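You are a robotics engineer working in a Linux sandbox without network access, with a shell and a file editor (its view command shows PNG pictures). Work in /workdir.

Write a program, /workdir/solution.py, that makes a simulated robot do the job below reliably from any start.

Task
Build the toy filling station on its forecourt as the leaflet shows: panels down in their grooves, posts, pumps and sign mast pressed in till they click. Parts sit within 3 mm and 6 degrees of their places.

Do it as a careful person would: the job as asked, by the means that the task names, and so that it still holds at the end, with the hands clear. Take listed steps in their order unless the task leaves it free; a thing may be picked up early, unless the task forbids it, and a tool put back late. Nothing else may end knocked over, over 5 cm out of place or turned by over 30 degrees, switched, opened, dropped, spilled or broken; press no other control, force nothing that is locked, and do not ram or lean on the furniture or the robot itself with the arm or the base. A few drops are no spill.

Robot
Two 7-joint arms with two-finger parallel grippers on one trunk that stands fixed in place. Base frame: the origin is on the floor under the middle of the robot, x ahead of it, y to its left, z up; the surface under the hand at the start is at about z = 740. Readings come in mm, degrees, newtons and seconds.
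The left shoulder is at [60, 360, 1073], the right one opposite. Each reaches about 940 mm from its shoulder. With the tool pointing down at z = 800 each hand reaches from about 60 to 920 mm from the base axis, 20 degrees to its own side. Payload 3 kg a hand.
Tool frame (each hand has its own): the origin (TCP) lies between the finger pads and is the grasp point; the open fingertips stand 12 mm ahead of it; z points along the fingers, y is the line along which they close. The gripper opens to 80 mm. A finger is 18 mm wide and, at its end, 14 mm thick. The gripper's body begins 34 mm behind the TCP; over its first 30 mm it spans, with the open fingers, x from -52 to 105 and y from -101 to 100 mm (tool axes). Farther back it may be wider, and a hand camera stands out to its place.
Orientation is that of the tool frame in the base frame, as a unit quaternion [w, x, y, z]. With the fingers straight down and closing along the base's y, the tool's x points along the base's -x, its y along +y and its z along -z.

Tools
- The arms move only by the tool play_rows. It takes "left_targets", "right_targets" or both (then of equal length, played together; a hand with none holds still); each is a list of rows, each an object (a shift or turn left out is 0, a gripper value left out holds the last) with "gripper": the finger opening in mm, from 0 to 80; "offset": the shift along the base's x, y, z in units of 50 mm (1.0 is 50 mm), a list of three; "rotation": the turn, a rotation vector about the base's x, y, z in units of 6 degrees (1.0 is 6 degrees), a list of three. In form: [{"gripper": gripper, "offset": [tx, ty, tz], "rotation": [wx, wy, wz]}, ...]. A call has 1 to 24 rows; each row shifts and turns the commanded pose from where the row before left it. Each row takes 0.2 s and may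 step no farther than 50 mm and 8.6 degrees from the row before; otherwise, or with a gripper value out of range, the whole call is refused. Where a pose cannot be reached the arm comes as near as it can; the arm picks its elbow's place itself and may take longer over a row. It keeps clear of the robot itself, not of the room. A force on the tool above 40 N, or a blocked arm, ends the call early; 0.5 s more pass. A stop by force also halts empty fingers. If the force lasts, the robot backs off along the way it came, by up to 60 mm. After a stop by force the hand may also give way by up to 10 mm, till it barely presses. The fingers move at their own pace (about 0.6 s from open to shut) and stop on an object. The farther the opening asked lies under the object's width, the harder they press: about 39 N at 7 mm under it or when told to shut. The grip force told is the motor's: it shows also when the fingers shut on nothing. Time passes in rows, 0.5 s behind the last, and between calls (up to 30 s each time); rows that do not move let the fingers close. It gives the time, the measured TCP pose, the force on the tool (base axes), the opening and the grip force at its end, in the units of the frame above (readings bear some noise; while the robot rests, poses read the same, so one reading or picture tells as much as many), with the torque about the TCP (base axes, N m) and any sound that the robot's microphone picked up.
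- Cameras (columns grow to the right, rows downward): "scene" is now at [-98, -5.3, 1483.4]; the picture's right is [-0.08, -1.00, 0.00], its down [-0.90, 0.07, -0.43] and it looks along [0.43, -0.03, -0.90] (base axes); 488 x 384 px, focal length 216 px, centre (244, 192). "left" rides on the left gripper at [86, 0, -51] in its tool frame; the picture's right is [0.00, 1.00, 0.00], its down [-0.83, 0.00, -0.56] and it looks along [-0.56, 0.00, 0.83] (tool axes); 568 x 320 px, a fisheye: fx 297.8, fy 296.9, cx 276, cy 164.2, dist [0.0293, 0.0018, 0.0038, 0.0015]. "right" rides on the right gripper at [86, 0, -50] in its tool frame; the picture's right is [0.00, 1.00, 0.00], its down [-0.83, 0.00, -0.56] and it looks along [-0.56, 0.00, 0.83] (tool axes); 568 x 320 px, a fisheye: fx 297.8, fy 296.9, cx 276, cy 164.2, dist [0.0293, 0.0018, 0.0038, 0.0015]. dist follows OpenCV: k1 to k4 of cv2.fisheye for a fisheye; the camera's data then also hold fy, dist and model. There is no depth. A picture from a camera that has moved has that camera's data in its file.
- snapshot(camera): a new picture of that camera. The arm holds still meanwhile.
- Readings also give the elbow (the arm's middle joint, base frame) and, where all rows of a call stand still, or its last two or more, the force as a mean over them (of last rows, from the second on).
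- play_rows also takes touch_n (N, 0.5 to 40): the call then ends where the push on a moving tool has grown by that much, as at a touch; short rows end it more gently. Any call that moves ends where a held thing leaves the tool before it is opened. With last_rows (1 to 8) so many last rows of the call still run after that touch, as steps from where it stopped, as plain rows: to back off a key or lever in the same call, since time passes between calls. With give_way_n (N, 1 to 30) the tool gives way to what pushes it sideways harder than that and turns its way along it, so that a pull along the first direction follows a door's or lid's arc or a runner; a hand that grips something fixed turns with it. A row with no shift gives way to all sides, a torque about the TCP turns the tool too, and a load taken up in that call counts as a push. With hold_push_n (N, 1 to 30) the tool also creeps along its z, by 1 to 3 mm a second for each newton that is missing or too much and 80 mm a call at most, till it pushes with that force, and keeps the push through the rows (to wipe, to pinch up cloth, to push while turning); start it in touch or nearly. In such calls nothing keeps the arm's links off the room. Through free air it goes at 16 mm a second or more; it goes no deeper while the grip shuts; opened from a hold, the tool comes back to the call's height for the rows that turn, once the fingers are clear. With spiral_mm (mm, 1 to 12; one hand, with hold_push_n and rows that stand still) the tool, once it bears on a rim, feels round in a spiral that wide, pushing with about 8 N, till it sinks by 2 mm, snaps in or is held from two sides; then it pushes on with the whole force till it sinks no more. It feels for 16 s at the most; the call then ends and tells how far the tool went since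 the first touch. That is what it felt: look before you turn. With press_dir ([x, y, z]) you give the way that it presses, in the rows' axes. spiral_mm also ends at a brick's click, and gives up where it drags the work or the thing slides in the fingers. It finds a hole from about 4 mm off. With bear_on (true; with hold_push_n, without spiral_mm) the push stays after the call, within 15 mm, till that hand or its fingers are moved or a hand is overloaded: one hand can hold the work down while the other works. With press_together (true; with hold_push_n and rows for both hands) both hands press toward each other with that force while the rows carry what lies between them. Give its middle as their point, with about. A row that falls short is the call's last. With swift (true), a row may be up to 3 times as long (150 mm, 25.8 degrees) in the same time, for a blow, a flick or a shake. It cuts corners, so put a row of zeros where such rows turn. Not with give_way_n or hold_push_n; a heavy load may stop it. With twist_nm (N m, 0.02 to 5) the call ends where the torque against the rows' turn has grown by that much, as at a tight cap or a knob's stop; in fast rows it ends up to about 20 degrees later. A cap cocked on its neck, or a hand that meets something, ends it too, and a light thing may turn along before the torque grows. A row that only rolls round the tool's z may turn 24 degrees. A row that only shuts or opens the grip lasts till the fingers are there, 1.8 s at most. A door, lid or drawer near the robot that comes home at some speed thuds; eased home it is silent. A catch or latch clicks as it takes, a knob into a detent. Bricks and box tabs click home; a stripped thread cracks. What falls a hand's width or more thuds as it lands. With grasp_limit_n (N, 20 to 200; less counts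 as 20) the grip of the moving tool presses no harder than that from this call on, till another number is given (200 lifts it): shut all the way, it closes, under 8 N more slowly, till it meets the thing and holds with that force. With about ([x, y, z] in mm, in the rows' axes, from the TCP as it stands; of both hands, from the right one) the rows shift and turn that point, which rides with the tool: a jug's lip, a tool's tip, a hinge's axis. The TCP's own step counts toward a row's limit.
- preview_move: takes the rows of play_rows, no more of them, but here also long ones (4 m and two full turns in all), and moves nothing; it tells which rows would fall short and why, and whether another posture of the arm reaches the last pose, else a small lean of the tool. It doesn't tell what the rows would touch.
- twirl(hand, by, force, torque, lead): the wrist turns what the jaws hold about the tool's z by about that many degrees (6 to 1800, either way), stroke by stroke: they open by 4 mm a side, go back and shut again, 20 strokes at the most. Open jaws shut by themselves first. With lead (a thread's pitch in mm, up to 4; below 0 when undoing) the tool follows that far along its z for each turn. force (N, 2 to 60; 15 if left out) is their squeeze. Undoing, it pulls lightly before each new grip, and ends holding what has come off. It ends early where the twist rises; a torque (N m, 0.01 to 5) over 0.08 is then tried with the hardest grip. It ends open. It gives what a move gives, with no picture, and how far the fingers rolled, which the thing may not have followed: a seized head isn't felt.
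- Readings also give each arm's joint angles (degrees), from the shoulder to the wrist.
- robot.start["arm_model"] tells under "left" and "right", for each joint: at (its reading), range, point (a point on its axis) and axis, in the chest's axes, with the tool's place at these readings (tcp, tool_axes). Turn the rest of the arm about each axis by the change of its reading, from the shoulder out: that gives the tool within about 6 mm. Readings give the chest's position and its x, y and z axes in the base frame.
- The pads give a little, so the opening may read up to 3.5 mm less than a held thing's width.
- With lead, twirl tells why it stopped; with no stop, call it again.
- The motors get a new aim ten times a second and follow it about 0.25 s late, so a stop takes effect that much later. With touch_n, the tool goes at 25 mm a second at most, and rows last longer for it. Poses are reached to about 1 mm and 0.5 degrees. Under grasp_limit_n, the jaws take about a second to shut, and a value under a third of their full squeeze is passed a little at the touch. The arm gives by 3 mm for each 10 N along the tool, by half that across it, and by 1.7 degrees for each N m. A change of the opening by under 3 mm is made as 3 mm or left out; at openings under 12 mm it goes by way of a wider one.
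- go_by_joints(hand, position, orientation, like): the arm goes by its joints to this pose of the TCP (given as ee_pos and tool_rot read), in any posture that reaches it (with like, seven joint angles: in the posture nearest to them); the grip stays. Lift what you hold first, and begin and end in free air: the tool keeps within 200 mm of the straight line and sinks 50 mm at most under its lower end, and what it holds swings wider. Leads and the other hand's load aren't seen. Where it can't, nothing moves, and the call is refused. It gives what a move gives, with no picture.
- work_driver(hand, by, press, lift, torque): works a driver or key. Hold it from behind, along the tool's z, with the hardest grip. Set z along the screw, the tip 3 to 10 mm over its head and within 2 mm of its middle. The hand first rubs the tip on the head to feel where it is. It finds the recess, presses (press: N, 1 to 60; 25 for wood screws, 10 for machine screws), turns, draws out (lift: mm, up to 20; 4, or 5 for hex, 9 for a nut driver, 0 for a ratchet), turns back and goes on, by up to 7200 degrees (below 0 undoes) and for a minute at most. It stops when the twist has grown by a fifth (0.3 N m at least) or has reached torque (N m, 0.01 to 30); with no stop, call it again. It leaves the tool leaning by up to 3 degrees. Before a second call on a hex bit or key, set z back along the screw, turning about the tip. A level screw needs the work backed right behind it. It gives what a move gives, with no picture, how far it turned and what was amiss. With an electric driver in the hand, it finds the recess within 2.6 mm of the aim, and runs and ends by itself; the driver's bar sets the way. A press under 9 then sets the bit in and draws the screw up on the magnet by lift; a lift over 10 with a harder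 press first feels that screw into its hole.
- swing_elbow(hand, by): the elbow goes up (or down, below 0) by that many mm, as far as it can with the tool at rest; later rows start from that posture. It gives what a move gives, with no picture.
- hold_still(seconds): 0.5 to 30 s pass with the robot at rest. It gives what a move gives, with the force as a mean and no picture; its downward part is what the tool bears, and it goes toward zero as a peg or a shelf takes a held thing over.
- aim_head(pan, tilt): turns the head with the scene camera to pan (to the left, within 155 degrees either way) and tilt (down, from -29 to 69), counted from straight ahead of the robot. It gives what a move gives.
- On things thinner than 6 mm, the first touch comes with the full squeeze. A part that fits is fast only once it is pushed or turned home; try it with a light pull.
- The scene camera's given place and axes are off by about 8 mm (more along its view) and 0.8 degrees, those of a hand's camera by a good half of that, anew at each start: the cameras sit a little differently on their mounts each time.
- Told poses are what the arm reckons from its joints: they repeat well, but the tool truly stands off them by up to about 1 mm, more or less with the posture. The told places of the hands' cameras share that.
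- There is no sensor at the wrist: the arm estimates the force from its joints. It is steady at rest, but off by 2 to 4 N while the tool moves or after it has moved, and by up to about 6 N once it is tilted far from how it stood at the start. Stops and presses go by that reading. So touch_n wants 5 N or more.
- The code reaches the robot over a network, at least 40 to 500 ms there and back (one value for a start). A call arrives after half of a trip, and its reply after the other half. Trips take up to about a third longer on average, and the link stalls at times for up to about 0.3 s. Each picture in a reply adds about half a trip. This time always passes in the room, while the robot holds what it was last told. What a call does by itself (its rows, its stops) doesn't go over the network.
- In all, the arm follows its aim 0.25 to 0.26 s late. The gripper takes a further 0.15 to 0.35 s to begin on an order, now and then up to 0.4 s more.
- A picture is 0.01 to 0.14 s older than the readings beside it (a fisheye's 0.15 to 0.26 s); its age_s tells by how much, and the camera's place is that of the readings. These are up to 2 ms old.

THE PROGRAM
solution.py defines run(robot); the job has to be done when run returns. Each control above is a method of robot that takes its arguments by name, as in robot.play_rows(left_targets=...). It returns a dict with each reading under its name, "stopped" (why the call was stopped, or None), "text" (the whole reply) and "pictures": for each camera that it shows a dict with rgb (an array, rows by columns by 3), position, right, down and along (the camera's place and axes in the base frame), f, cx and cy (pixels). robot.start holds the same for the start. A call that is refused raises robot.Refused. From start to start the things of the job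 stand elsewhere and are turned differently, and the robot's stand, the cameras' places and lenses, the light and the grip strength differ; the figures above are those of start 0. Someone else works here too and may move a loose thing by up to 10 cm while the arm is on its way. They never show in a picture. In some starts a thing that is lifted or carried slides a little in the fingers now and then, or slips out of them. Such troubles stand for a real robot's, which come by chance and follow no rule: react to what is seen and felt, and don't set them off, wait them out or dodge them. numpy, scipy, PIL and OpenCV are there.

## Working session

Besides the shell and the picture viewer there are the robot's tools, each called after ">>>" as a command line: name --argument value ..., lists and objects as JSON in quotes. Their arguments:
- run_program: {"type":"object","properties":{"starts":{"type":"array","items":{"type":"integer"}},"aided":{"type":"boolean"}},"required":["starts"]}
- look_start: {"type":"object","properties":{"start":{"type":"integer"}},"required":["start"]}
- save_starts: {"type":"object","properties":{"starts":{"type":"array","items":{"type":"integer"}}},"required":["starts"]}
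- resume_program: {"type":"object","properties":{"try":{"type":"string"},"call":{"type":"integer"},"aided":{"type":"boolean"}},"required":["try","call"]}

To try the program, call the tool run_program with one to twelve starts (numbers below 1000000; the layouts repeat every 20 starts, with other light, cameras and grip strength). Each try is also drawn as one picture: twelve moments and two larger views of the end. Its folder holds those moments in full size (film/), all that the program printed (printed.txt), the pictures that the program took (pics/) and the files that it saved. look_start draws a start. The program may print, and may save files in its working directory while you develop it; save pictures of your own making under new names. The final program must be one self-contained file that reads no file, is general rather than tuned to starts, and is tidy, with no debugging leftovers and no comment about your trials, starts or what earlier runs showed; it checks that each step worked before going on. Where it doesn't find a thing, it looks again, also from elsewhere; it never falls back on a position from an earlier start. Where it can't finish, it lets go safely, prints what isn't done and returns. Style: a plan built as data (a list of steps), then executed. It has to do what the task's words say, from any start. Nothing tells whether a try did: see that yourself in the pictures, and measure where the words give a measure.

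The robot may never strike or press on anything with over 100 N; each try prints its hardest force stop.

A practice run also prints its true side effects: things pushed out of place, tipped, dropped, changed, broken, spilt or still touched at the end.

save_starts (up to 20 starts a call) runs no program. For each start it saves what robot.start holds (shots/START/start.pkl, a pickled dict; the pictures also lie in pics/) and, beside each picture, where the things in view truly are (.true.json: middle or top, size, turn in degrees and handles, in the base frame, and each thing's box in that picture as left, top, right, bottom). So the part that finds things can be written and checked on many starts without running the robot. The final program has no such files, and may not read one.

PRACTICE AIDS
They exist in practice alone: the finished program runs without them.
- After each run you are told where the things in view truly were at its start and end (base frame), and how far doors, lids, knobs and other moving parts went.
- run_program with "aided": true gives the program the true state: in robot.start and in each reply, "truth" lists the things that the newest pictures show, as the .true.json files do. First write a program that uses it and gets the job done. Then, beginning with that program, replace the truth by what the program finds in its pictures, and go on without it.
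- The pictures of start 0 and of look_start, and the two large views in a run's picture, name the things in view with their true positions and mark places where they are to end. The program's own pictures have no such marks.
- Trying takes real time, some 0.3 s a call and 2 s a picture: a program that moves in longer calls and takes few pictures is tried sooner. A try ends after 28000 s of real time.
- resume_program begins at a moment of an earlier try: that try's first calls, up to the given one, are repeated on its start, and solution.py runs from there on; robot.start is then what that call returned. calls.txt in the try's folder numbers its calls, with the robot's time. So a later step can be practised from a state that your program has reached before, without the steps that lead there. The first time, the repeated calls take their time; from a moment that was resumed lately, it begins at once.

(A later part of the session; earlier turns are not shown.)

```bash
cd /workdir && cat src/i_job.py
```

```text
# ---------------------------------------------------------------- doing the steps

def take(site, part, hold):
    """Picks the part up, unless a close look shows that it lies otherwise than was thought."""
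    arm = hold.arm
    site.go(arm, hold.tool @ shift(z=-HOVER), hold.opening)
    site.notice(arm.look())
    if part.pose is None or not part.is_near(part.pose, hold.at, 5, 5):
        return
    fresh = Hold(arm, hold.grip, part.pose)
    if crowding(site, part, fresh) == np.inf:
        return
    arm.follow([fresh.tool @ shift(z=-25)], pace=8.0, opening=fresh.opening)
    if arm.follow([fresh.tool], pace=5.0, touch_n=12) or not arm.shut_on(part, hold.grip):
        arm.open(fresh.opening)
        arm.follow([fresh.tool @ shift(z=-HOVER)], pace=10.0)
        raise Trouble("the fingers did not get hold of it")
    arm.grip = Grip(centred(inv(fresh.at) @ arm.tool, hold.grip.pose), hold.grip.width)
    arm.push((0, 0, 20), pace=5.0)
    arm.push((0, 0, 40), pace=15.0)


def centred(grip, planned):
    """A grip as it is once the pads have squared the part between them."""
    off = inv(planned) @ grip
    return planned @ shift(off[0, 3], 0, off[2, 3]) @ turn("y", rotvec(off)[1])


def let_go(arm, opening):
    """Opens the fingers and draws them off the part."""
    arm.open(opening)
    arm.push(-20 * arm.tool[:3, 2], pace=5.0)
    arm.push((20 - HOVER) * arm.tool[:3, 2], pace=12.0)


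def lay_aside(site, part, first, last):
    """Lays the part down where a hand can take it afresh."""
    if not site.holder(part):
        take(site, part, first)
    if site.holder(part):
        arm = last.arm
        site.go(arm, shift(z=35) @ last.tool)
        arm.push((0, 0, -40), touch_n=7)
        let_go(arm, last.opening)
        part.lose()


def drag(site, part, hold, way):
    """Draws a part along the ground with the shut fingertips on it."""
    arm = hold.arm
    site.go(arm, shift(z=HOVER) @ hold.tool, 0)
    arm.follow([shift(z=5) @ hold.tool], pace=12.0)
    arm.push((0, 0, -25), pace=1.5, touch_n=5)
    arm.push((0, 0, -1.5), way, pace=1.6)
    arm.push((0, 0, HOVER), pace=12.0)
    part.pose = shift(*way) @ part.pose
    part.lose()


def pass_on(site, part, giver, taker, at):
    """Passes the held part to the other hand, unless a look shows that it has slid."""
    old, new = giver.arm, taker.arm
    site.go(old, at @ old.grip.pose)
    new.travel(at @ taker.grip.pose @ shift(z=-170), site.ceiling, taker.grip.opening)
    new.follow([part.pose @ taker.grip.pose @ shift(z=-45)], pace=20.0, rest=2)
    try:
        old.play([{}])
        view = new.look()
        view.screens += old.bodies(old.tool)[:2]
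        if not site.refit_held(old, [view], loose=2.0):
            return
        seen = part.pose
        if new.follow([seen @ taker.grip.pose], pace=5.0, touch_n=10) or not new.shut_on(part, taker.grip):
            new.open(taker.grip.opening)
            raise Trouble("the other hand did not get hold of it")
        new.grip = Grip(centred(inv(seen) @ new.tool, taker.grip.pose), taker.grip.width)
        old.open(old.grip.opening)
    finally:
        empty = old if new.part else new
        empty.push(-30 * empty.tool[:3, 2], pace=10.0)
        empty.push(-100 * empty.tool[:3, 2], pace=25.0)
    new.play([{}])


def put(site, part, hold):
    """Brings the held part into its place while the other hand watches, and presses it home."""
    arm, place = hold.arm, inv(site.court.pose) @ hold.at

    def above(height):
        return site.court.pose @ place @ shift(z=height) @ arm.grip.pose

    def height():
        return (inv(site.court.pose @ place) @ part.pose)[2, 3]

    site.go(arm, above(part.lead + 25))
    site.other(arm).travel(vantage(site, arm, part.lead + 25), site.ceiling, 80)
    for attempt in range(8):
        if not site.refit_held(arm, site.look_twice(arm)):
            return
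        clicks = site.readings["clicks"]
        if not arm.follow([above(part.lead + 3)], pace=4.0, touch_n=10):
            arm.home_in((0, 0, part.nose), apply(site.court.pose @ place, (0, 0, part.nose)))
            arm.push((0, 0, part.lead - 5 - height()), touch_n=20)
            if height() > part.lead - 3 and part.clicks and attempt >= 1:
                arm.play([{}], hold_push_n=8, spiral_mm=2, press_dir=[0, 0, -1])
            if height() < part.lead - 3:
                arm.push((0, 0, 1.5 - height()), pace=4.0, touch_n=12)
        if site.readings["clicks"] > clicks:
            break
        if height() < 4:
            arm.press(32.0 if part.clicks else 6.0)
            break
        arm.push((0, 0, max(part.lead + 10 - height(), 10)), pace=4.0)
    else:
        raise Trouble("it would not go into its place")
    let_go(arm, hold.opening)
    part.pose = site.court.pose @ place
    site.check_seat(part, site.look_twice(arm))
    if not part.placed:
        raise Trouble("it does not sit in its place")


def secure(site, near):
    """Presses posts, mast and pumps home again with the fingertips, if one was heard to pop out."""
    standing = [part for part in site.parts if part.placed and part.clicks]
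    for part in sorted(standing, key=lambda part: norm(part.middle - near)):
        if site.readings["clicks"] >= len(standing):
            break
        tips = [Grip(shift(z=part.top + 14) @ turn("z", yaw) @ DOWN, 0.0) for yaw in range(0, 360, 30)]
        ways = [hold for arm in site.arms for hold in holds(arm, tips, [part.pose])
                if crowding(site, part, hold) < np.inf]
        if ways:
            hold = min(ways, key=lambda hold: hold.cost + hold.crowding)
            site.go(hold.arm, shift(z=10) @ hold.tool, 0)
            hold.arm.push((0, 0, -11))
            hold.arm.press(28.0)
            hold.arm.push((0, 0, 40), pace=15.0)
    if site.readings["clicks"] < len(standing):
        print("a click is missing, though the parts within reach were pressed again")
    site.readings["clicks"] = len(standing)


def advance(site, part, afresh):
    """Takes the part one stage further: into a hand, into the other hand, into its place or into the open."""
    held, way = site.holder(part), None
    try:
        if not afresh and (way := route(site, part)):
            if not held:
                take(site, part, way[0])
            elif way[2] is not None:
                pass_on(site, part, *way)
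            else:
                put(site, part, way[1])
        elif way := detour(site, part):
            lay_aside(site, part, *way)
        elif not held and (way := dragging(site, part)):
            drag(site, part, *way)
        else:
            raise Trouble("no way was found to move it")
    except Trouble:
        part.failed += [hold for hold in way or () if isinstance(hold, Hold)]
        raise


def do_step(site, part):
    """Gets one part into its place, taking up the work again after a mishap. Tells whether it is there."""
    setbacks = 0
    for _ in range(30):
        try:
            if not site.holder(part):
                site.search([p for p in site.parts if p is part or p.last is not None])
            if part.placed:
                secure(site, part.middle)
                return True
            if part.pose is None or setbacks > 6:
                break
            advance(site, part, afresh=setbacks in (3, 5))
            setbacks = 0
        except Trouble as trouble:
            print(f"{part.name}: {trouble}")
            setbacks += 1
            if part in site.resting() and not part.placed:
                part.lose()
    return False


def clear_away(site):
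    """Lays down what a hand still holds and takes both hands clear."""
    for arm in site.arms:
        with contextlib.suppress(Trouble):
            if arm.part:
                advance(site, arm.part, afresh=True)
        with contextlib.suppress(Trouble):
            if arm.part:
                site.go(arm, arm.raised(site.ground.pose @ shift(*CLEARINGS[0]) @ DOWN, site.ceiling))
                arm.push((0, 0, -150), pace=5.0, touch_n=7)
                let_go(arm, arm.grip.opening)
    for arm in site.arms:
        with contextlib.suppress(Trouble):
            site.park(arm)


def run(robot):
    plan = leaflet()
    site = Site(robot, plan)
    try:
        site.survey()
        for _ in range(3):
            if not all(do_step(site, part) for part in plan):
                break
            site.review()
            if all(part.placed for part in plan):
                break
    except (Trouble, robot.Refused) as trouble:
        print(trouble)
    clear_away(site)
    undone = [part.name for part in plan if not part.placed]
    print("Not done: " + ", ".join(undone) if undone else "The filling station is built.")
```

```bash
cd /workdir && cat src/h_route.py src/g_site.py
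```

```text
# ---------------------------------------------------------------- choosing grips

HOVER = 55.0
CLEARINGS = [(x, y) for x in (210, 260, 310, 360) for y in (-45, 0, 45)] + [(x, -138) for x in (-60, 0, 60)] \
    + [(-260, 40), (-340, 70), (-260, -45)]


class Hold:
    """An arm's grip on a part at some pose, with the cost of the posture and the grip."""

    def __init__(self, arm, grip, at, cost=0.0):
        self.arm, self.grip, self.at, self.cost = arm, grip, at, cost
        self.tool = at @ grip.pose
        self.crowding, self.opening = None, grip.opening


def holds(arm, grips, poses, failed=()):
    """The grips that the arm can reach from above, on a part at any of the poses."""
    found = [Hold(arm, g, at) for at in poses for g in grips if lean(at @ g.pose) < 42]
    if found:
        postures, before = arm.chain.solve([shift(z=20) @ h.tool @ shift(z=-HOVER) for h in found])
        for hold, cost in zip(found, (before + arm.chain.settle(np.array([h.tool for h in found]), postures)[1]) / 2):
            across = max(50 - arm.side * hold.tool[1, 3], 0)
            intruding = max(arm.side * (arm.forecourt - hold.tool)[1, 3] - 240, 0)
            hold.cost = cost + hold.grip.cost + norm((lean(hold.tool) / 20, across / 170, intruding / 15)) ** 2
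    found = [hold for hold in found if hold.cost < 12]
    for hold, old in itertools.product(found, failed):
        distance, angle = apart(old.tool, hold.tool)
        hold.cost += (distance < 15) * (1 + (old.arm is arm and angle < 25))
    return found


def crowding(site, part, hold):
    """The cost of how near the hand comes to things, on its way to the hold and away; inf if it hits."""
    if hold.crowding is not None:
        return hold.crowding
    hold.crowding, things = np.inf, site.things(part)
    itself = Body(part.shape, hold.at)
    near = [hold.tool @ shift(z=-back) for back in (0.5, 15, 35, HOVER)]
    stations = near + [shift(z=up) @ hold.tool for up in (12, 30)]
    for some in (stations[:1], stations):
        hands = [Body(HAND, tool) for tool in some]
        hand = min(clearance(hands, [*things, site.ground], 12.0), clearance(hands[:1], [itself], 12.0) + 3)
        if hand < 3:
            return np.inf
    fingers = []
    for spare, cost in ((14, 0.0), (7, 0.5)):
        opening = min(max(hold.grip.width + spare, 13), 80)
        wide = [Body(fingers_shape(round(opening)), tool) for tool in stations]
        shut = [Body(fingers_shape(round(hold.grip.width)), near[0])]
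        least = min(clearance(wide + shut, things, 5.0), clearance(wide[:len(near)], [itself], 5.0) + 2)
        if least > 0.7 and clearance(wide[:1], [site.ground], 5.0) > 0.7:
            fingers.append((cost + 0.4 * (5 - min(least, 5)), opening))
    if fingers:
        cost, hold.opening = min(fingers)
        cost += 0.2 * (12 - hand) + 0.1 * (10 - clearance(hands, [site.backdrop], 10.0))
        eye = (shift(z=20) @ hold.tool @ hold.arm.camera)[:3, 3]
        seen = in_sight(apply(shift(z=PEG + 1) @ hold.at, part.shape.point[::4]), eye, things).mean()
        hold.crowding = cost + 6 * max(0.6 - seen, 0)
    return hold.crowding


def meeting(site, part, giver, taker):
    """The cost of passing the part from one hold to the other, and its pose for that."""
    pointing = {hold.arm: hold.grip.pose[:3, 2] for hold in (giver, taker)}
    if not -0.9 < pointing[site.left] @ pointing[site.right] < 0.6:
        return np.inf, None
    least = 15.0
    for one, two in ((giver, taker), (taker, giver)):
        fixed = [Body(HAND, one.grip.pose), Body(fingers_shape(round(one.grip.width)), one.grip.pose)]
        for back in (0, 25):
            tool = two.grip.pose @ shift(z=-back)
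            moving = [Body(HAND, tool), Body(fingers_shape(round(two.grip.opening)), tool)]
            least = clearance(fixed, moving, least)
            if least < 4:
                return np.inf, None
    up, left = -unit(pointing[site.left] + pointing[site.right]), unit(pointing[site.right] - pointing[site.left])
    upright = inv(pose(part.shape.middle, np.column_stack([np.cross(left, up), left, up])))
    poses, costs = [], []
    for (x, cost), swing, tilt in itertools.product(((170, 0.0), (60, 0.3)), (0, -30, 30), (0, -25, -45)):
        at = turn("z", swing) @ turn("y", tilt) @ upright
        at = shift(*apply(site.ground.pose, (x, -20, 0))[:2]) @ at
        lowest = min(Body(HAND, at @ hold.grip.pose).corners[:, 2].min() for hold in (giver, taker))
        poses.append(shift(z=site.ceiling - min(lowest, -part.shape.radius)) @ at)
        costs.append(cost)
    for hold in (giver, taker):
        costs = costs + hold.arm.chain.solve([at @ hold.grip.pose for at in poses])[1]
    return 3 + costs.min() + 0.15 * (15 - least), poses[costs.argmin()]


def ways_to_take(site, part, grips):
    """The holds on a part where it lies, or the one that a hand has on it."""
    holder = site.holder(part)
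    if not holder:
        return [hold for arm in site.arms for hold in holds(arm, grips, [part.pose], part.failed)]
    hold = Hold(holder, holder.grip, part.pose)
    hold.crowding = 0.0
    return [hold]


def route(site, part):
    """The best way to get a part to its place, if there is one: the hold that takes it, the one
    that puts it down, and its pose for a hand-over between them, or None where one hand does both."""
    goals = [site.court.pose @ part.place @ twin for twin in part.twins]
    holder, takes = site.holder(part), ways_to_take(site, part, part.grips)
    puts = [hold for arm in site.arms
            for hold in holds(arm, [arm.grip] if arm is holder else part.grips, goals, part.failed)]
    pairs = [(take.cost + put.cost, take, put) for take in takes for put in puts if take.arm is not put.arm]
    pairs = [(cost + 3, take, put) for cost, take, put in pairs]
    pairs += [(take.cost + put.cost + apart(take.tool, put.tool)[1] / 200, take, put)
              for take in takes for put in puts if take.arm is put.arm and take.grip is put.grip]
    least, best, meetings = np.inf, None, 0
    for cost, take, put in sorted(pairs, key=lambda pair: pair[0]):
        if cost >= least or (best and meetings > 60):
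            break
        for hold in (take, put):
            cost += crowding(site, part, hold) if cost < least else 0
        at = None
        if cost < least and take.arm is not put.arm:
            extra, at = meeting(site, part, take, put)
            cost, meetings = cost + extra - 3, meetings + (at is not None)
        if cost < least:
            least, best = cost, (take, put, at)
    return best


def tightness(site, part, at):
    """The cost of how little room there is round a part at this pose, for the fingers and for the hand."""
    there, things = Body(part.shape, at), site.things(part)
    corners = np.vstack([thing.corners for thing in things])
    tall = corners[corners[:, 2] > there.middle[2] + 35]
    beside = clearance([Body(part.shape, shift(z=4) @ at)], things, 25.0)
    return (25 - beside) / 6 + (120 - norm((tall - there.middle)[:, :2], axis=1).min(initial=120)) / 15


def free_holds(site, part, candidates):
    """The holds that hit nothing, easiest first."""
    return (hold for hold in sorted(candidates, key=lambda hold: hold.cost) if crowding(site, part, hold) < np.inf)


def detour(site, part):
    """A way to a spot with room all round, if there is one: the hold that takes the part and the one that lays it."""
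    takes = itertools.islice(free_holds(site, part, ways_to_take(site, part, part.grips + part.pinches)), 6)
    take = min(takes, key=lambda hold: hold.cost + hold.crowding, default=None)
    if not take:
        return None
    attitudes = [rest @ twin for rest in part.rests for twin in part.twins if lean(rest @ twin @ take.grip.pose) < 42]
    attitude = attitudes[0] if attitudes else pose(axes=(DOWN @ inv(take.grip.pose))[:3, :3])
    spots = [apply(site.ground.pose, (*spot, 0)) for spot in CLEARINGS]
    poses = [lay(part.shape, turn("z", yaw) @ attitude, spot, site.ground)
             for spot in spots if norm((spot - part.middle)[:2]) > 30 for yaw in range(0, 360, 30)]
    lays = [hold for hold in holds(take.arm, [take.grip], poses)
            if clearance([Body(part.shape, shift(z=7) @ hold.at)], site.things(part), 7.0) > 6]
    for hold in lays:
        hold.cost += tightness(site, part, hold.at) + norm((hold.tool - take.tool)[:3, 3]) / 200
    for hold in itertools.islice(free_holds(site, part, lays), 12):
        if any(free_holds(site, part, [h for arm in site.arms for h in holds(arm, part.grips, [hold.at])])):
            return take, hold
    return None


def dragging(site, part):
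    """A way to draw a part into the open, if there is one: the hold of the shut fingertips on it, and the shift."""
    things, ways, tips = site.things(part), [], []
    snug, now = min(clearance([part], things), 0.5) - 0.7, tightness(site, part, part.pose)
    for yaw in range(0, 360, 15):
        for way in np.outer(range(10, 170, 10), turn("z", yaw)[:3, 0]):
            there = Body(part.shape, shift(*way) @ part.pose)
            if clearance([there], things, 1.0) < snug or not on_board(there.middle, site.ground):
                break
            ways.append((tightness(site, part, there.pose) + norm(way) / 150, way))
    top, pieces = part.corners[:, 2].max(), [apply(part.pose, piece) for piece in part.shape.pieces]
    spots = sorted((p.mean(0) for p in pieces if p[:, 2].max() > top - 2.5), key=lambda p: norm(p - part.middle))
    for spot, yaw, (axis, angle) in itertools.product(
            spots[:2], range(0, 360, 20), (("x", 0), ("x", -20), ("x", 20), ("y", -25), ("y", 25))):
        tip = shift(*spot[:2], top + 1 + abs(angle) / 4) @ turn("z", yaw) @ turn(axis, angle) @ DOWN
        tips.append(Grip(inv(part.pose) @ tip @ shift(z=-12), 0.0))
    tips = list(itertools.islice(free_holds(site, part, ways_to_take(site, part, tips)), 25))
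    for (cost, way), hold in itertools.product(sorted(ways, key=lambda way: way[0])[:40], tips):
        tools = [shift(*way * share) @ hold.tool for share in np.linspace(1, 0, 8)]
        if cost < now and all(clearance([Body(HAND, tool), Body(fingers_shape(0), tool)], things, 4.0) > 3
                              for tool in tools):
            return hold, way
    return None


def vantage(site, arm, travel):
    """A pose from which the other hand's camera shows the held part from the side, all the way down."""
    watcher, part, things = site.other(arm), arm.part, site.things()
    work = [body for z in (-travel, 0, HOVER - travel) for body in arm.bodies(shift(z=z) @ arm.tool)]
    points, spot = apply(part.pose, part.shape.point[::3]), part.middle - (0, 0, 25)
    stands = [watcher.facing(spot, distance, -watcher.side * yaw, tilt)
              for distance in (240, 270, 300, 330) for yaw in range(30, 136, 15) for tilt in (-12, -26)]
    costs = watcher.chain.solve(stands)[1]
    for i, tool in enumerate(stands):
        eye = (tool @ watcher.camera)[:3, 3]
        seen = in_sight(points, eye, things + arm.bodies(arm.tool)[:2]).mean()
        costs[i] += 8 * (1 - seen) + 4 * (1 - abs(unit(eye - spot) @ arm.tool[:3, 1])) + norm(eye - spot) / 50
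    for i in np.argsort(costs)[:np.isfinite(costs).sum()]:
        hand, nearer = watcher.bodies(stands[i]), stands[i] @ shift(z=8)
        if clearance(hand, [*things, site.backdrop]) > 15 and clearance(hand, work, 40.0) > 35 \
                and watcher.would_reach([nearer, shift(z=travel) @ nearer, shift(z=travel - HOVER) @ nearer]):
            return stands[i]
    raise Trouble("the other hand finds no place to watch from")


# ---------------------------------------------------------------- knowing where things are

class Site:
    """The kit on the table as far as it is known, and the means to learn more."""

    SURE, LIKELY = 0.62, 0.45
    SEARCH = [(290, 40), (290, -120), (30, -140), (-250, -10), (0, 50), (470, -40), (-250, -170), (-440, -20),
              (260, 190), (-200, 190), (170, -260), (-60, -280), (450, -220), (450, 160)]

    def __init__(self, robot, parts):
        self.robot, self.parts = robot, parts
        self.readings = readings = dict(robot.start, clicks=0)
        self.left, self.right = self.arms = [Arm(name, robot, readings) for name in ("left", "right")]
        self.court, self.holders, self.ground, self.backdrop = (
            Body(shape(), None) for shape in (forecourt_shape, holders_shape, ground_shape, backdrop_shape))
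        self.ceiling, self.midline = 870.0, 0.0
        self.sides = itertools.cycle((-35, -85, 15))

    def other(self, arm):
        return self.right if arm is self.left else self.left

    def holder(self, part):
        return next((arm for arm in self.arms if arm.part is part), None)

    def resting(self, but=None):
        """The parts that are known to lie or stand somewhere."""
        return [p for p in self.parts if p.pose is not None and p is not but and not self.holder(p)]

    def things(self, but=None):
        return [self.court, self.holders, *self.resting(but)]

    def park(self, arm):
        parked = shift(430, self.midline + 400 * arm.side, self.ceiling + 160) @ DOWN
        if not arm.is_at(parked, 10.0, 5.0):
            arm.travel(parked, self.ceiling)

    def go(self, arm, target, opening=None):
        """Sends one arm to a pose, with the other out of its way."""
        self.park(self.other(arm))
        arm.travel(target, self.ceiling, opening)

    def peer(self, arm, spot, distance, yaw=0.0, tilt=30.0):
        """Takes a picture of a spot, from as near to the wished side as the arm reaches."""
        wished, stands, costs = arm.facing(spot, distance, yaw, tilt) @ arm.camera, [], []
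        for more_yaw, more_tilt in itertools.product(range(-60, 61, 20), range(-50, 41, 10)):
            stands.append(arm.raised(arm.facing(spot, distance, yaw + more_yaw, tilt + more_tilt), self.ceiling))
            aside = np.degrees(norm((stands[-1] @ arm.camera - wished)[:3, 2]))
            near = clearance(arm.bodies(stands[-1]), [self.backdrop], 10.0)
            costs.append(aside / 25 + abs(more_yaw) / 80 + (10 - near) / 5)
        self.go(arm, stands[np.argmin(arm.chain.solve(stands)[1] + costs)], None if arm.part else 80)
        return arm.look()

    def find_forecourt(self):
        """Finds the forecourt with the head's camera, then with a hand's."""
        for arm in self.arms:
            self.park(arm)
        for pan, tilt in ((0, 55), (20, 45), (-20, 45)):
            self.robot.aim_head(pan=pan, tilt=tilt)
            alike, at = rough_forecourt(View(self.robot.snapshot(camera="scene")["pictures"]["scene"]), 755.0)
            if alike < 0.25:
                continue
            self.backdrop.pose = at
            view = self.peer(self.left, at[:3, 3], 300)
            starts = [shift(x, y, 7) @ at for x, y in itertools.product(range(-48, 49, 12), repeat=2)]
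            if best_fit([view], self.court, starts, (10, 10, 10, 1, 1, 3), (9, 5, 3)) > 0.5:
                return view
        raise Trouble("the forecourt was not found")

    def calibrate(self, arm):
        """Learns how a hand's camera sits on its mount, from pictures of the forecourt."""
        views = []
        freedoms = [Freedom([self.court], (8, 8, 8, 0.3, 0.3, 2)), Freedom(views, (4, 4, 5, 0.6, 0.6, 0.6))]
        for distance, yaw, tilt in ((240, 0, 30), (220, 0, -10), (220, 50, 5), (200, -20, 15), (220, -75, 15)):
            views.append(self.peer(arm, self.court.middle, distance, yaw * arm.side, tilt))
            (share, _), = fit(views, [self.court], freedoms, (12, 7, 4, 2), self.things(self.court))
            arm.mount = twist(freedoms[1].shift)
        if share < 0.5:
            raise Trouble(f"the {arm.name} camera's pictures do not match the forecourt")
        arm.forecourt = self.court.pose

    def survey(self):
        self.find_forecourt()
        for arm in self.arms:
            self.settle_board()
            self.calibrate(arm)
        self.settle_board()
        self.search(self.parts)

    def settle_board(self):
        """Puts the board, and the parts in its holders, where the forecourt shows it to be."""
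        level = shift(*self.court.pose[:3, 3]) @ turn("z", heading(self.court.pose))
        self.holders.pose = self.ground.pose = self.backdrop.pose = level
        self.ceiling, self.midline = level[2, 3] + 115, level[1, 3]
        self.right.chain.elbow_room = (self.midline - ELBOW_ROOM, np.inf)
        self.left.chain.elbow_room = (-np.inf, np.inf)
        for part in self.parts:
            if part.holder is not None:
                part.pose = level @ part.holder

    def refit_forecourt(self, arm, view):
        """Fits the forecourt, with what is built on it, to one picture."""
        built = [p for p in self.parts if p.placed]
        for body in (*built, self.court):
            body.pose = arm.forecourt @ inv(self.court.pose) @ body.pose
        freedom = Freedom([self.court, *built], (1.5, 1.5, 0.7, 0.15, 0.15, 0.5), self.court.pose)
        others = [b for b in self.things() if b not in freedom.things] + [a.part for a in self.arms if a.part]
        return fit([view], freedom.things, [freedom], (6, 3, 2), others)[0][0]

    def look_twice(self, arm):
        """Pictures from both hands, each fitted to the forecourt, in the working arm's reckoning."""
        watcher = self.other(arm)
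        arm.play([{}])
        own, other = arm.look(), watcher.look()
        other.screens += arm.bodies(own.tool)[:2]
        self.refit_forecourt(watcher, other)
        seen = self.court.pose
        self.refit_forecourt(arm, own)
        other.pose = self.court.pose @ inv(seen) @ other.pose
        return [own, other]

    def refit_held(self, arm, views, loose=0.7):
        """Fits a held part, which can have slid only along the pads. Tells whether it lay as was thought."""
        part, others, tool = arm.part, self.things(), arm.tool
        thought = tool @ inv(arm.grip.pose)
        lengthwise = inv(arm.grip.pose)[:3, 2]
        small = [(lengthwise[0] * way, lengthwise[2] * way, 0) for way in (-21, -14, -7, 7, 14, 21)]
        large = itertools.product((-12, -6, 0, 6, 12), (-2, 6, 14, 22), (-24, -12, 0, 12, 24))
        share, best = -1.0, thought
        for slides, enough, sigma in (([(0, 0, 0)], 1.0, 2), (small, 1.0, 2), (large, 0.55, 6)):
            if share < enough:
                starts = [tool @ shift(x, 0, z) @ turn("y", angle) @ inv(tool) @ thought for x, z, angle in slides]
                found = best_fit(views, part, starts, (sigma, loose, sigma, 0.3, sigma, 0.3), (7, 4, 3, 2), others, tool)
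                share, best = (found, part.pose) if found > share + 0.04 else (share, best)
        part.pose = best
        if share < 0.35:
            part.pose = thought
            raise Trouble("it can't be made out in the fingers")
        arm.grip = Grip(inv(part.pose) @ tool, arm.grip.width)
        return part.is_near(part.pose, thought, 4, 4)

    def homes(self, part):
        """The poses at which a part can stand: in its place and in its holder."""
        return [self.court.pose @ at for at in (part.place, part.holder) if at is not None]

    def refit_lying(self, part, views, starts):
        """Fits a part that lies or stands somewhere. Two views also show whether it is propped up."""
        others, tries = self.things(part), [(0.0, starts[0])]
        for part.pose in starts:
            at_home = any(part.is_near(part.pose, home, 12, 20) for home in self.homes(part))
            level, free = (4, 4, 0.5, 0.7, 0.7, 0.7 if at_home else 6), (4, 4, 4, 8, 8, 4)
            for sigma, doubt in ((level, 0.0), (free, 0.04))[:len(views)]:
                share = best_fit(views, part, [part.pose], sigma, (7, 4, 3, 2), others, shift(*part.middle))
                if at_home or abs(clearance([part], [*others, self.ground])) < 3.5:
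                    tries.append((share - doubt, part.pose))
        share, part.pose = max(tries, key=lambda t: t[0])
        part.pose = shift(z=max(-clearance([part], [self.ground]), 0)) @ part.pose
        return share

    def note_place(self, part):
        """Counts a part as placed if it was seen to sit in its place."""
        place = self.court.pose @ part.place
        part.placed = part.is_near(part.pose, place, 3, 4)
        if part.placed:
            part.pose = place

    def check_seat(self, part, views):
        """Looks for a part in its place."""
        place = self.court.pose @ part.place
        if best_fit(views, part, [place], (2, 2, 3, 2, 2, 2), (8, 5, 3, 2), self.things(part)) > self.LIKELY:
            self.note_place(part)
        else:
            part.pose = place
            part.lose()

    def notice(self, view, placed=False):
        """Checks the parts that wait their turn, or else the placed ones, against a picture."""
        for part in self.resting():
            if part.placed == placed and view.shows(part, self.things(part)):
                before = part.pose
                share = self.refit_lying(part, [view], [before])
                if share < 0.65:
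                    nearby = [shift(x, y) @ before for x, y in rectangle(0, 0, 5, 5)]
                    share = self.refit_lying(part, [view], [part.pose, *nearby])
                astray = placed and not part.is_near(part.pose, before, 4, 6)
                if share < 0.5 or placed:
                    part.pose = before
                if share < 0.35 or astray:
                    part.lose()

    def inspect(self, part, spot, radius, guess):
        """Looks round a spot from two sides, to learn where and how a part lies. Gives the agreement."""
        arm, place = self.arm_for(spot), self.court.pose @ part.place
        views = [self.peer(arm, spot, 190 + radius / 2, yaw * arm.side, tilt)
                 for yaw, tilt in ((20, 30), (next(self.sides), 0))]
        finders = [Finder(view, part, self.resting(part), self.ground) for view in views]
        starts = [guess, *(at for at in self.homes(part) if norm((at[:3, 3] - spot)[:2]) < radius)]
        for attitudes in (part.rests, part.attitudes):
            found = []
            for one, two in (finders, finders[::-1]):
                seen = one.sightings([near for near in one.spots() if norm((near - spot)[:2]) < radius], attitudes)
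                found += [two.confirm(*sighting, one.view.pose[:3, 3]) for sighting in likeliest(part, seen, 25)]
            share = self.refit_lying(part, views, [*starts, *(at for _, at in likeliest(part, found, 6))])
            starts = [part.pose]
            if share > self.SURE or part.last is None:
                break
        if share > self.LIKELY and part.is_near(part.pose, place, 10, 10):
            self.refit_forecourt(arm, views[0])
            self.note_place(part)
        return share

    def arm_for(self, spot):
        """The arm that looks at a spot: the one on its side, unless only the other is free."""
        side = (spot[1] - self.midline - 40) / 100
        return max(self.arms, key=lambda arm: arm.side * side - bool(arm.part))

    def follow_up(self, part, guess, radius, doubts):
        """Inspects a guess at a part's pose, and tells whether that settled it. If not, it joins the doubts."""
        spot = np.r_[apply(guess, part.shape.middle)[:2], self.ground.pose[2, 3] + 10]
        if len(doubts) < 6 and all(norm(spot - earlier) > 30 or radius < wide for _, _, earlier, wide in doubts):
            with contextlib.suppress(Trouble):
                share = self.inspect(part, spot, radius, guess)
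                if share > self.SURE or part.placed:
                    return True
                doubts.append((share, part.pose, spot, radius))
                if radius > 45 and share > 0.3:
                    return self.follow_up(part, part.pose, 45, doubts)
        part.pose = None
        return False

    def seek(self, part, view, doubts):
        """Looks for a part all over a picture, and more closely at what may be it."""
        finder = Finder(view, part, self.resting(part), self.ground)
        starts = likeliest(part, finder.sightings(finder.spots(), part.rests), 6)
        guesses = [(self.refit_lying(part, [view], [at]), part.pose) for _, at in starts]
        for share, part.pose in sorted(guesses, key=lambda guess: -guess[0])[:2]:
            if share > self.SURE and part.last is None and view.shows(part, []):
                return
            if share > self.LIKELY and self.follow_up(part, part.pose, 45, doubts):
                return
        part.pose = None

    def search(self, wanted):
        """Looks over the table till the wanted parts are found, first where they were lost."""
        doubts = {part: [] for part in wanted if part.pose is None}
        spots = [apply(self.ground.pose, (x, y, -SLAB)) for x, y in self.SEARCH]
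        for part in doubts:
            if part.last is not None and not self.follow_up(part, part.last, 130, doubts[part]):
                spots.sort(key=lambda spot: norm(spot - part.last[:3, 3]))
        for spot in spots:
            missing = [part for part in doubts if part.pose is None]
            with contextlib.suppress(Trouble):
                if missing:
                    view = self.peer(self.arm_for(spot), spot, 290)
                    self.notice(view)
                    for part in missing:
                        self.seek(part, view, doubts[part])
        for part in doubts:
            likely = [doubt for doubt in doubts[part] if doubt[0] > self.LIKELY]
            if part.pose is None and likely:
                part.pose = max(likely, key=lambda doubt: doubt[0])[1]
            part.last = None

    def review(self):
        """Looks the finished station over from both sides."""
        for arm in self.arms:
            view = self.peer(arm, self.court.middle, 280, -25 * arm.side)
            self.refit_forecourt(arm, view)
            self.notice(view, placed=True)
```

```bash
cd /workdir && cat src/e_parts.py src/f_arm.py src/a_geom.py
```

```text
# ---------------------------------------------------------------- the parts and the plan

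class Grip:
    """A way to hold a part: the tool's pose in the part's frame."""

    def __init__(self, at, width, cost=0.0):
        self.pose, self.width, self.cost = at, width, cost
        self.opening = min(width + 14, 80)


def all_round(holds):
    """Grips all round each hold: (closing axis, width, middle, how far the tool may stay back, cost)."""
    found = []
    for axis, width, middle, backs, cost in holds:
        for side, angle, back in itertools.product((1, -1), range(0, 360, 10), backs):
            y = side * np.eye(3)["xyz".index(axis)]
            z = apply(turn(axis, angle), np.roll(y, 1))
            at = pose(middle - back * z, np.column_stack([np.cross(y, z), y, z]))
            found.append(Grip(at, width, cost + (back - backs[0]) / 10))
    return found


class Kind:
    """What parts of one kind have in common.

    lead is how far a part goes down once it has entered its place. grips serve to put it there,
    pinches only to get it out of a tight spot. rests are the attitudes in which it can lie, and
    twins the turns that leave it looking the same.
    """

    def __init__(self, shape, colour, lead, grips, pinches, rests, twins=2, clicks=False):
        self.shape, self.colour, self.lead, self.rests, self.clicks = shape, colour, lead, rests, clicks
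        self.grips, self.pinches = all_round(grips), all_round(pinches)
        self.twins = [turn("z", 360 * i / twins) for i in range(twins)]
        self.attitudes = [turn("x", tip) @ turn("z", roll) for tip in np.arange(0, 181, 22.5)
                          for roll in np.arange(0, 360 / twins, 30 / max(np.sin(np.radians(tip)), 0.01))]


UPRIGHT, ON_BACK, ON_SIDE, ON_HEAD = np.eye(4), turn("x", -90), turn("y", 90), turn("x", 180)


def panel(colour, *opening):
    return Kind(panel_shape(colour, *opening), colour, POST_HEIGHT + PIN,
                grips=[("y", 4.0, (0, 0, 60), [0], 0), ("x", 62.8, (0, 0, 18), [11], 1)],
                pinches=[*[("x", 62.8, (0, 0, z), [11], 0) for z in (6, 34, 50, 62)],
                         *[("z", 68.8, (x, 0, 34.4), [11], 0.5) for x in (-22, 22)],
                         *[("y", 4.0, (x, 0, z), [0], 0) for x in (-24, 24) for z in (9, 34, 60)]],
                rests=[ON_BACK])


def pump(colour):
    sides = (("x", 27.9), ("y", 19.8))
    return Kind(pump_shape(colour), colour, PEG,
                grips=[*[(*side, (0, 0, z), [0, 4, 8], 0) for side in sides for z in (10, 44)],
                       ("z", 63.4, (0, 0, 22), [0, 4, 8], 2)],
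                pinches=[(*side, (0, 0, z), [8, 12], 0) for side in sides for z in (4, 27, 50)],
                rests=[ON_BACK, ON_SIDE, ON_HEAD], clicks=True)


POST = Kind(post_shape(), "grey", PEG,
            grips=[(axis, 16.0, (0, 0, z), backs, 0) for axis in "xy" for z, backs in ((59, [0]), (14, [6, 9]))],
            pinches=[(axis, 16.0, (0, 0, z), [6, 11], 0) for axis in "xy" for z in (4, 25, 36, 47, 58, 65)],
            rests=[ON_BACK, UPRIGHT], twins=4, clicks=True)
MAST = Kind(mast_shape(), "yellow", PEG,
            grips=[*[(axis, 13.5, (0, 0, z), [7, 10], 0) for axis in "xy" for z in (6, 17, 28, 39, 50)],
                   ("y", 14.2, (0, 0, 85), [0], 0), ("x", 39.8, (0, 0, 85), [0, 7, 10], 0),
                   ("x", 39.8, (0, 0, 72), [7, 10], 0)],
            pinches=[("y", 14.2, (x, 0, 79), [0, 7], 0) for x in (-12, 12)],
            rests=[ON_BACK, turn("y", 81), ON_HEAD], clicks=True)
ROOF = Kind(roof_shape(), "red", PIN,
            grips=[("y", 15.9, (0, 0, 18), [4, 7], 0)],
            pinches=[("x", 53.8, (0, 0, 18), [4, 10], 0), *[("y", 15.9, (x, 0, 18), [4, 10], 0) for x in (-18, 18)],
                     *[("z", 8.0, (x, y, 4), [0], 1) for x, y in circle(0, 0, 40, 8)]],
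            rests=[UPRIGHT, shift(z=POST_HEIGHT + PIN / 2)])
RAMP = Kind(ramp_shape(), "yellow", SLAB,
            grips=[*[("y", 63.6, (x, 0, 10), [4, 7, 15], cost) for x, cost in ((27, 0), (12, 0.5), (43, 0.5))],
                   *[("x", 54.8, (27.7, y, 10), [4, 7, 15], 3) for y in (-25, 25)]],
            pinches=[("y", 3.8, (43, y, 15), [4], 1) for y in (-29.9, 29.9)],
            rests=[UPRIGHT, ON_HEAD, ON_BACK], twins=1)


class Part(Body):
    """One step of the plan: a part, its place on the forecourt and the holder that it comes in.

    Its pose is None while it isn't known where it is; last is the pose at which it was lost.
    """

    def __init__(self, name, kind, place, holder=None):
        self.__dict__.update(vars(kind))
        super().__init__(kind.shape, None)
        self.name, self.place, self.holder = name, place, holder
        self.placed, self.last, self.failed = False, None, []
        self.nose, self.top = kind.shape.corners[:, 2].min(), kind.shape.corners[:, 2].max()

    def lose(self):
        self.last, self.pose, self.placed = self.pose, None, False

    def is_near(self, one, other, distance, angle):
        gaps = [apart(one @ twin @ pose(self.shape.middle), other @ pose(self.shape.middle)) for twin in self.twins]
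        return any(d < distance and a < angle for d, a in gaps)


def leaflet():
    """The steps in the leaflet's order."""
    wall, window, door = (shift(*holder, -SLAB) for holder in PANEL_HOLDERS)
    return [
        *[Part(f"post {i + 1}", POST, shift(*hole), shift(*holder, -3))
          for i, (hole, holder) in enumerate(zip(POST_HOLES, POST_HOLDERS))],
        Part("yellow wall", panel("yellow"), shift(-66, 76), wall),
        Part("blue window", panel("blue", 42.5, 22.0, 49.8), shift(-102, 40) @ turn("z", 90), window),
        Part("red door", panel("red", 26.7, 0.0, 47.0), shift(-66, 4), door),
        Part("roof", ROOF, shift(-66, 40, POST_HEIGHT)),
        Part("sign mast", MAST, shift(*MAST_HOLE)),
        Part("red pump", pump("red"), shift(*RED_HOLE)),
        Part("green pump", pump("green"), shift(*GREEN_HOLE)),
        Part("ramp", RAMP, shift(115.5, TAB_Y, -SLAB)),
    ]


# ---------------------------------------------------------------- the arms

class Trouble(Exception):
    """A step did not go as it should."""


class Chain:
    """An arm's joints, from the model that the robot gives."""

    EASY = np.array([20.0, 5.0, 10.0, 125.0, 0.0, 55.0, -45.0])
    LOOSE = np.array([150.0, 150.0, 45.0, 120.0, 150.0, 150.0, 500.0])

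    def __init__(self, model, chest):
        self.at = np.array(model["at"])
        self.low, self.high = np.array(model["range"]).T
        self.low[3] = max(self.low[3], 35.0)
        self.elbow_room = (-400.0, 400.0)
        self.points = apply(chest, model["point"])
        self.axes = unit(np.array(model["axis"]) @ chest[:3, :3].T)
        self.tool = chest @ pose(model["tcp"], Rotation.from_matrix(np.transpose(model["tool_axes"])).as_matrix())

    def forward(self, angles):
        """Tool poses, and the joints' points and axes, for rows of joint angles."""
        T, points, axes = np.tile(np.eye(4), (len(angles), 1, 1)), [], []
        for j, change in enumerate(np.radians(angles - self.at).T):
            points.append(T[:, :3, :3] @ self.points[j] + T[:, :3, 3])
            axes.append(T[:, :3, :3] @ self.axes[j])
            link = np.tile(np.eye(4), (len(angles), 1, 1))
            link[:, :3, :3] = Rotation.from_rotvec(np.outer(change, self.axes[j])).as_matrix()
            link[:, :3, 3] = self.points[j] - link[:, :3, :3] @ self.points[j]
            T = T @ link
        return T @ self.tool, np.stack(points, 1), np.stack(axes, 1)

    def errors(self, targets, angles):
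        """How far postures miss their poses, and how awkward they are; each with its slopes."""
        tools, points, axes = self.forward(angles)
        askew = Rotation.from_matrix(targets[:, :3, :3] @ tools[:, :3, :3].transpose(0, 2, 1))
        miss = np.hstack([(targets - tools)[:, :3, 3] / 300, askew.as_rotvec()])
        motion = np.concatenate([np.cross(axes, tools[:, None, :3, 3] - points) / 300, axes], 2)
        near = np.maximum(angles - self.high + 25, 0) + np.minimum(angles - self.low - 25, 0)
        out = points[:, 3, 1:2] - np.clip(points[:, 3, 1:2], *self.elbow_room)
        swing = np.cross(axes, points[:, 3:4] - points)[..., 1] * (np.arange(7) < 3) * (out != 0)
        strain = np.hstack([(angles - self.EASY) / self.LOOSE + near / 12, out / 20])
        stiffness = np.eye(7) * np.degrees(1 / self.LOOSE + (near != 0) / 12)[..., None]
        return miss, motion, strain, np.concatenate([stiffness, swing[..., None] / 20], 2)

    def settle(self, targets, angles):
        """Joint angles near the given ones that reach the poses, and their cost; inf if none do."""
        for share in np.r_[np.full(30, 0.4), np.zeros(5)]:
            miss, motion, strain, slopes = self.errors(targets, angles)
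            J, wish = np.concatenate([300 * motion, slopes], 2), np.hstack([300 * miss, -share * strain])
            step = np.degrees(np.linalg.solve(J @ J.transpose(0, 2, 1), J @ wish[..., None])[..., 0])
            step /= np.maximum(np.abs(step).max(1, keepdims=True) / 25, 1)
            angles = np.clip(angles + step, self.low, self.high)
        return angles, np.where(norm(miss, axis=1) < 0.004, (strain ** 2).sum(1), np.inf)

    def track(self, way, angles):
        """The cost of each posture that the arm takes when rows lead it through the poses."""
        costs = []
        for start, end in itertools.pairwise(way):
            for share in (*np.linspace(0.1, 1, 10), 1):
                miss, motion, strain, _ = self.errors(between(start, end, share)[None], angles[None])
                angles = np.clip(angles + np.degrees(miss[0] @ np.linalg.pinv(motion[0])), self.low, self.high)
            costs.append((strain ** 2).sum() if norm(miss) < 0.02 else np.inf)
        return costs

    def solve(self, targets):
        """The easiest posture for each pose, and its cost."""
        seeds = np.repeat([self.EASY + np.eye(7)[6] * wrist for wrist in (-90, 90)], len(targets), axis=0)
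        angles, cost = self.settle(np.array([*targets, *targets]), seeds)
        best = cost.reshape(2, -1).argmin(0) * len(targets) + np.arange(len(targets))
        return angles[best], cost[best]


HAND = hand_shape()


class Arm:
    """One arm with its gripper and camera, and the part that it holds."""

    def __init__(self, name, robot, readings):
        self.name, self.robot, self.readings = name, robot, readings
        self.side = 1 if name == "left" else -1
        chest = pose(readings["chest position"], np.transpose(readings["chest axes"]))
        self.chain = Chain(robot.start["arm_model"][name], chest)
        self.camera = inv(self.tool) @ View(robot.start["pictures"][name]).told
        self.mount, self.forecourt = np.eye(4), None
        self.part = self.grip = None

    def read(self, key):
        return np.array(self.readings[f"{self.name}_{key}"], float)

    @property
    def tool(self):
        return pose(self.read("ee_pos"), Rotation.from_quat(np.roll(self.read("tool_rot"), -1)).as_matrix())

    @property
    def gap(self):
        return float(self.read("finger_gap"))

    def bodies(self, tool):
        """The hand, the fingers and what they hold, with the tool at this pose."""
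        held = [Body(self.part.shape, tool @ inv(self.grip.pose))] if self.part else []
        return [Body(HAND, tool), Body(fingers_shape(round(self.gap)), tool), *held]

    def is_at(self, target, distance=3.0, angle=2.0):
        return all(np.less(apart(self.tool, target), (distance, angle)))

    def take_in(self, reply):
        """Notes a reply's readings and whether the part is still held. Gives why the call stopped."""
        self.readings.update(reply)
        heard = str(reply.get("heard"))
        self.readings["clicks"] += heard.count("snap") - heard.count("pop")
        if self.part:
            self.part.pose = self.tool @ inv(self.grip.pose)
            if self.gap < max(self.grip.width - 4.5, 1.0):
                part, self.part = self.part, None
                part.lose()
                raise Trouble("it slipped out of the fingers")
        return reply["stopped"]

    def play(self, rows, **options):
        for first in range(0, len(rows), 24):
            stopped = self.take_in(self.robot.play_rows(**{f"{self.name}_targets": rows[first:first + 24]}, **options))
            if stopped:
                return stopped
        return None

    def rows(self, way, pace, turning):
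        rows = []
        for start, end in zip([self.tool, *way], way):
            distance, angle = apart(start, end)
            count = int(max(distance / pace, angle / turning)) + 1
            rows += count * [{"offset": ((end - start)[:3, 3] / count / 50).tolist(),
                              "rotation": (rotvec(end @ inv(start)) / count / 6).tolist()}]
        return rows

    def would_reach(self, way):
        reply = self.robot.preview_move(**{f"{self.name}_targets": self.rows(way, np.inf, np.inf)})
        return "fall short" not in reply["text"]

    def follow(self, way, pace=45.0, rest=0, opening=None, **options):
        """Moves through the poses, at pace mm a row, and then stands still for rest rows."""
        rows = self.rows(way, pace, 8.0) + rest * [{}]
        if opening is not None:
            rows[0] = {**rows[0], "gripper": float(opening)}
        return self.play(rows, **options)

    def push(self, *shifts, pace=2.0, **options):
        """Shifts the arm's aim by these vectors in turn, whatever holds the tool back."""
        counts = [int(norm(way) / pace) + 1 for way in shifts]
        return self.play([{"offset": (np.asarray(way) / count / 50).tolist()}
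                          for way, count in zip(shifts, counts) for _ in range(count)], **options)

    def home_in(self, point, spot):
        """Brings a point of the held part right over a spot.

        The arm does not follow very small steps, so each correction goes by way of a larger one.
        """
        aside = np.array([2.0, 2.0, 0.0])
        for _ in range(10):
            miss = (spot - apply(self.part.pose, point)) * (1, 1, 0)
            if norm(miss) < 0.27:
                break
            self.push(aside, 0.6 * miss - aside, pace=5.0)

    def open(self, opening):
        self.part = None
        self.play([{"gripper": float(opening)}])

    def shut_on(self, part, grip):
        self.play([{"gripper": 0.0}])
        self.play([{}])
        if not max(grip.width - 4.5, 1.0) <= self.gap <= grip.width + 2.5:
            return False
        self.part, self.grip = part, grip
        return True

    def look(self):
        view = View(self.robot.snapshot(camera=self.name)["pictures"][self.name], self.mount)
        view.tool = view.told @ inv(self.camera)
        view.screens = [Body(fingers_shape(round(self.gap)), view.tool)]
        return view

    def facing(self, spot, distance, yaw, tilt):
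        """The tool's pose at which the camera has the spot in the middle of its picture."""
        tool = turn("z", yaw) @ turn("y", tilt) @ DOWN
        camera = tool @ self.camera
        return shift(*(spot - distance * camera[:3, 2] - camera[:3, 3])) @ tool

    def raised(self, tool, ceiling):
        """The pose, lifted if need be till the hand and its load are above the ceiling."""
        return shift(z=max(ceiling - min(b.corners[:, 2].min() for b in self.bodies(tool)), 0)) @ tool

    def travel(self, target, ceiling, opening=None):
        """Goes to a pose: up till all is above the ceiling, across, and down."""
        (posture,), (cost,) = self.chain.solve([target])
        if cost == np.inf:
            raise Trouble(f"the {self.name} arm can't reach there")
        if not self.is_at(target, 15.0, 10.0):
            start, angles, shares = self.tool, self.read("joint angles"), np.linspace(0, 1, 7)
            turns = self.chain.forward(angles + np.outer(shares[1:-1], posture - angles))[0]
            way = [self.raised(pose(between(start, target, share)[:3, 3], T[:3, :3]), ceiling)
                   for share, T in zip(shares, [start, *turns, target])]
            costs = self.chain.track([start, *way, target], angles)
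            easy = costs[-1] < cost + 1.5 and max(costs) < max(costs[0], cost) + 2.5
            if not easy:
                self.follow([self.raised(start, ceiling + 50)])
            if easy or not self.go_by_joints(self.raised(target, ceiling + 50), posture):
                self.follow([way[0], *way])
            if self.readings["stopped"]:
                raise Trouble(f"the {self.name} arm was stopped on its way")
        if self.follow([target], pace=20.0, rest=2, opening=opening) or not self.is_at(target):
            raise Trouble(f"the {self.name} arm did not get there")

    def press(self, force):
        """Presses down till it clicks or the force is reached, and eases off. Tells whether it clicked."""
        start, aim, clicks = self.tool[2, 3], 0.0, self.readings["clicks"]
        for step in (min(force / 2, 7.0), *[2.0] * 6):
            aim -= step
            if self.push((0, 0, -step)):
                break
            if self.readings["clicks"] > clicks or self.read("ft_force")[2] > force - 2.5:
                break
        if not self.readings["stopped"]:
            self.push((0, 0, self.tool[2, 3] - start - aim - 0.5))
        return self.readings["clicks"] > clicks

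    def go_by_joints(self, target, posture):
        """Tells whether the robot took the order."""
        orientation = np.roll(Rotation.from_matrix(target[:3, :3]).as_quat(), 1)
        with contextlib.suppress(self.robot.Refused):
            self.take_in(self.robot.go_by_joints(hand=self.name, position=target[:3, 3].tolist(),
                                                 orientation=orientation.tolist(), like=posture.tolist()))
            return True
        return False


"""Builds the toy filling station as its leaflet shows.

The parts are found by fitting their shapes to the hand cameras' pictures. Grips and
hand-overs are chosen with a model of the arms and hands, and every step is checked.
Lengths are in mm, angles in degrees; a pose is a 4 x 4 matrix.
"""
import contextlib
import functools
import itertools

import cv2
import numpy as np
from scipy.spatial import ConvexHull
from scipy.spatial.transform import Rotation

inv = np.linalg.inv
norm = np.linalg.norm


# ---------------------------------------------------------------- poses

def pose(place=(0, 0, 0), axes=np.eye(3)):
    T = np.eye(4)
    T[:3, :3], T[:3, 3] = axes, place
    return T


def shift(x=0.0, y=0.0, z=0.0):
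    return pose((x, y, z))


def twist(v):
    return pose(v[:3], Rotation.from_rotvec(np.radians(v[3:])).as_matrix())


def turn(axis, angle):
    return twist(np.eye(6)[3 + "xyz".index(axis)] * angle)


def rotvec(axes):
    return np.degrees(Rotation.from_matrix(axes[:3, :3]).as_rotvec())


def apply(T, points):
    return np.asarray(points, float) @ T[:3, :3].T + T[:3, 3]


def unit(v):
    return v / (norm(v, axis=-1, keepdims=True) + 1e-12)


def apart(A, B):
    """Distance and angle between two poses."""
    return norm(A[:3, 3] - B[:3, 3]), norm(rotvec(A @ inv(B)))


def between(A, B, share):
    axes = Rotation.from_rotvec(np.radians(rotvec(B @ inv(A))) * share).as_matrix()
    return pose(A[:3, 3] + share * (B[:3, 3] - A[:3, 3]), axes @ A[:3, :3])


def heading(T):
    return np.degrees(np.arctan2(T[1, 0], T[0, 0]))


def lean(tool):
    """How far the fingers point away from straight down."""
    return np.degrees(np.arccos(np.clip(-tool[2, 2], -1, 1)))


DOWN = turn("y", 180)
```

```bash
cd /workdir && cat dev/show.sh; cat dev/calls.py; cat dev/pics.py; cat dev/drop.py; ls runs | tail -12; ls runs/021_start118 | head; grep -n -i "green pump" runs/021_start118/printed.txt | cut -c1-220 | head -40
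```

```text
sed -e 's/; the commanded pose now lies.*got//' -e 's/the force on the tool changed by as much as was asked/TOUCH/' -e 's/ heard=None//' -e 's/stopped=None//' -e 's/  */ /g' /workdir/runs/$1*/trace.txt | cut -c1-${2:-150}
import sys; A=sys.argv[1:]
exec(open('/workdir/dev/lib.py').read())
R=Run(A[0]); h=A[3] if len(A)>3 else 'left'; key=A[4] if len(A)>4 else None
for i in range(int(A[1]),int(A[2])+1):
    n,kw,o,st=R.log[i]; rows=kw.get(h+'_targets')
    d=np.sum([r.get('offset',[0,0,0]) for r in rows],0)*50 if rows else ''
    T=[t for t in o.get('truth') or [] if key and key in t['name']]
    if T and h+'_ee_pos' in o: T=min(T,key=lambda t:norm(np.subtract(t['centre'],o[h+'_ee_pos']))); T=(T['centre'],T.get('tilt'))
    print(i,n[:9],len(rows or []),np.round(d,1) if rows else '',[r['gripper'] for r in rows or [] if 'gripper' in r],{k:v for k,v in kw.items() if 'targets' not in k and k not in('position','orientation','like')} or '',o.get(h+'_ee_pos'),o.get(h+'_ft_force'),o.get(h+'_finger_gap'),o.get(h+'_grip_force'),o.get('heard') or '',T or '')
"""python dev/pics.py RUN:N ... shows the first snapshots from call N on."""
exec(open('/workdir/dev/lib.py').read())
ims=[]; cache={}
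for a in sys.argv[1:]:
    r,n=a.split(':'); R=cache.setdefault(r,None) or Run(r); cache[r]=R; n=min(i for i in R.snaps if i>=int(n))
    o=RP.decode(R.log[n][2]); p=list(o['pictures'].values())[0]; im=p['rgb'][::-1,::-1].copy()
    cv2.putText(im,f'{r[-3:]}:{n}',(2,14),0,.5,(255,0,255),1); ims.append(im)
tile(ims,2)

import random as _rnd
DROP = dict(budget=None, done=set(), rnd=None)
_play, _shut = Arm.play, Arm.shut_on
def _shut2(arm, part, grip):
    r = _shut(arm, part, grip)
    if DROP['rnd'] is None: DROP['rnd'] = _rnd.Random(int(abs(arm.robot.start['left_ee_pos'][0]) * 1000 + arm.robot.start['pictures']['scene']['rgb'].sum()))
    if r and part.name not in DROP['done']:
        DROP['done'].add(part.name); R = DROP['rnd']
        DROP['budget'] = (R.uniform(15, 90) if R.random() < 0.3 else R.uniform(90, 430)) if R.random() < DROP_P.get(part.name.split()[0], DROP_P['*']) else None
    return r
def _play2(arm, rows, **o):
    if arm.part and DROP['budget'] is not None and not o:
        for i, r in enumerate(rows):
            DROP['budget'] -= 50 * norm(r.get('offset', [0]))
            if DROP['budget'] < 0:
                DROP['budget'] = None
                print(f'   [{LOG.n}] FORCED DROP {arm.part.name}')
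                _play(arm, rows[:i + 1])
                arm.robot.play_rows(**{f'{arm.name}_targets': [{'gripper': min(80.0, arm.grip.width + 8)}, {}, {}, {}]})
                r = arm.robot.play_rows(**{f'{arm.name}_targets': [{'gripper': 0.0}]})
                return arm.take_in(r)
    return _play(arm, rows, **o)
Arm.play, Arm.shut_on = _play2, _shut2
_ds2 = do_step
def do_step(site, part):
    if part.name in DROP.setdefault('failed', []): return False
    if not _ds2(site, part):
        print('STEP FAILED', part.name); DROP['failed'].append(part.name)
        for arm in site.arms:
            if arm.part:
                with contextlib.suppress(Trouble): advance(site, arm.part, True)
        return not any(a.part for a in site.arms)
    return True
DROP_P = {'post': 0.3, '*': 0.4}
018_start112
018_start115
019_start109
020_start109
021_start104
021_start110
021_start113
021_start114
021_start116
021_start117
021_start118
021_start119
calls.txt
film
film.png
log.pkl
pics
printed.txt
solution.py
trace.txt
1:Not done: green pump
```

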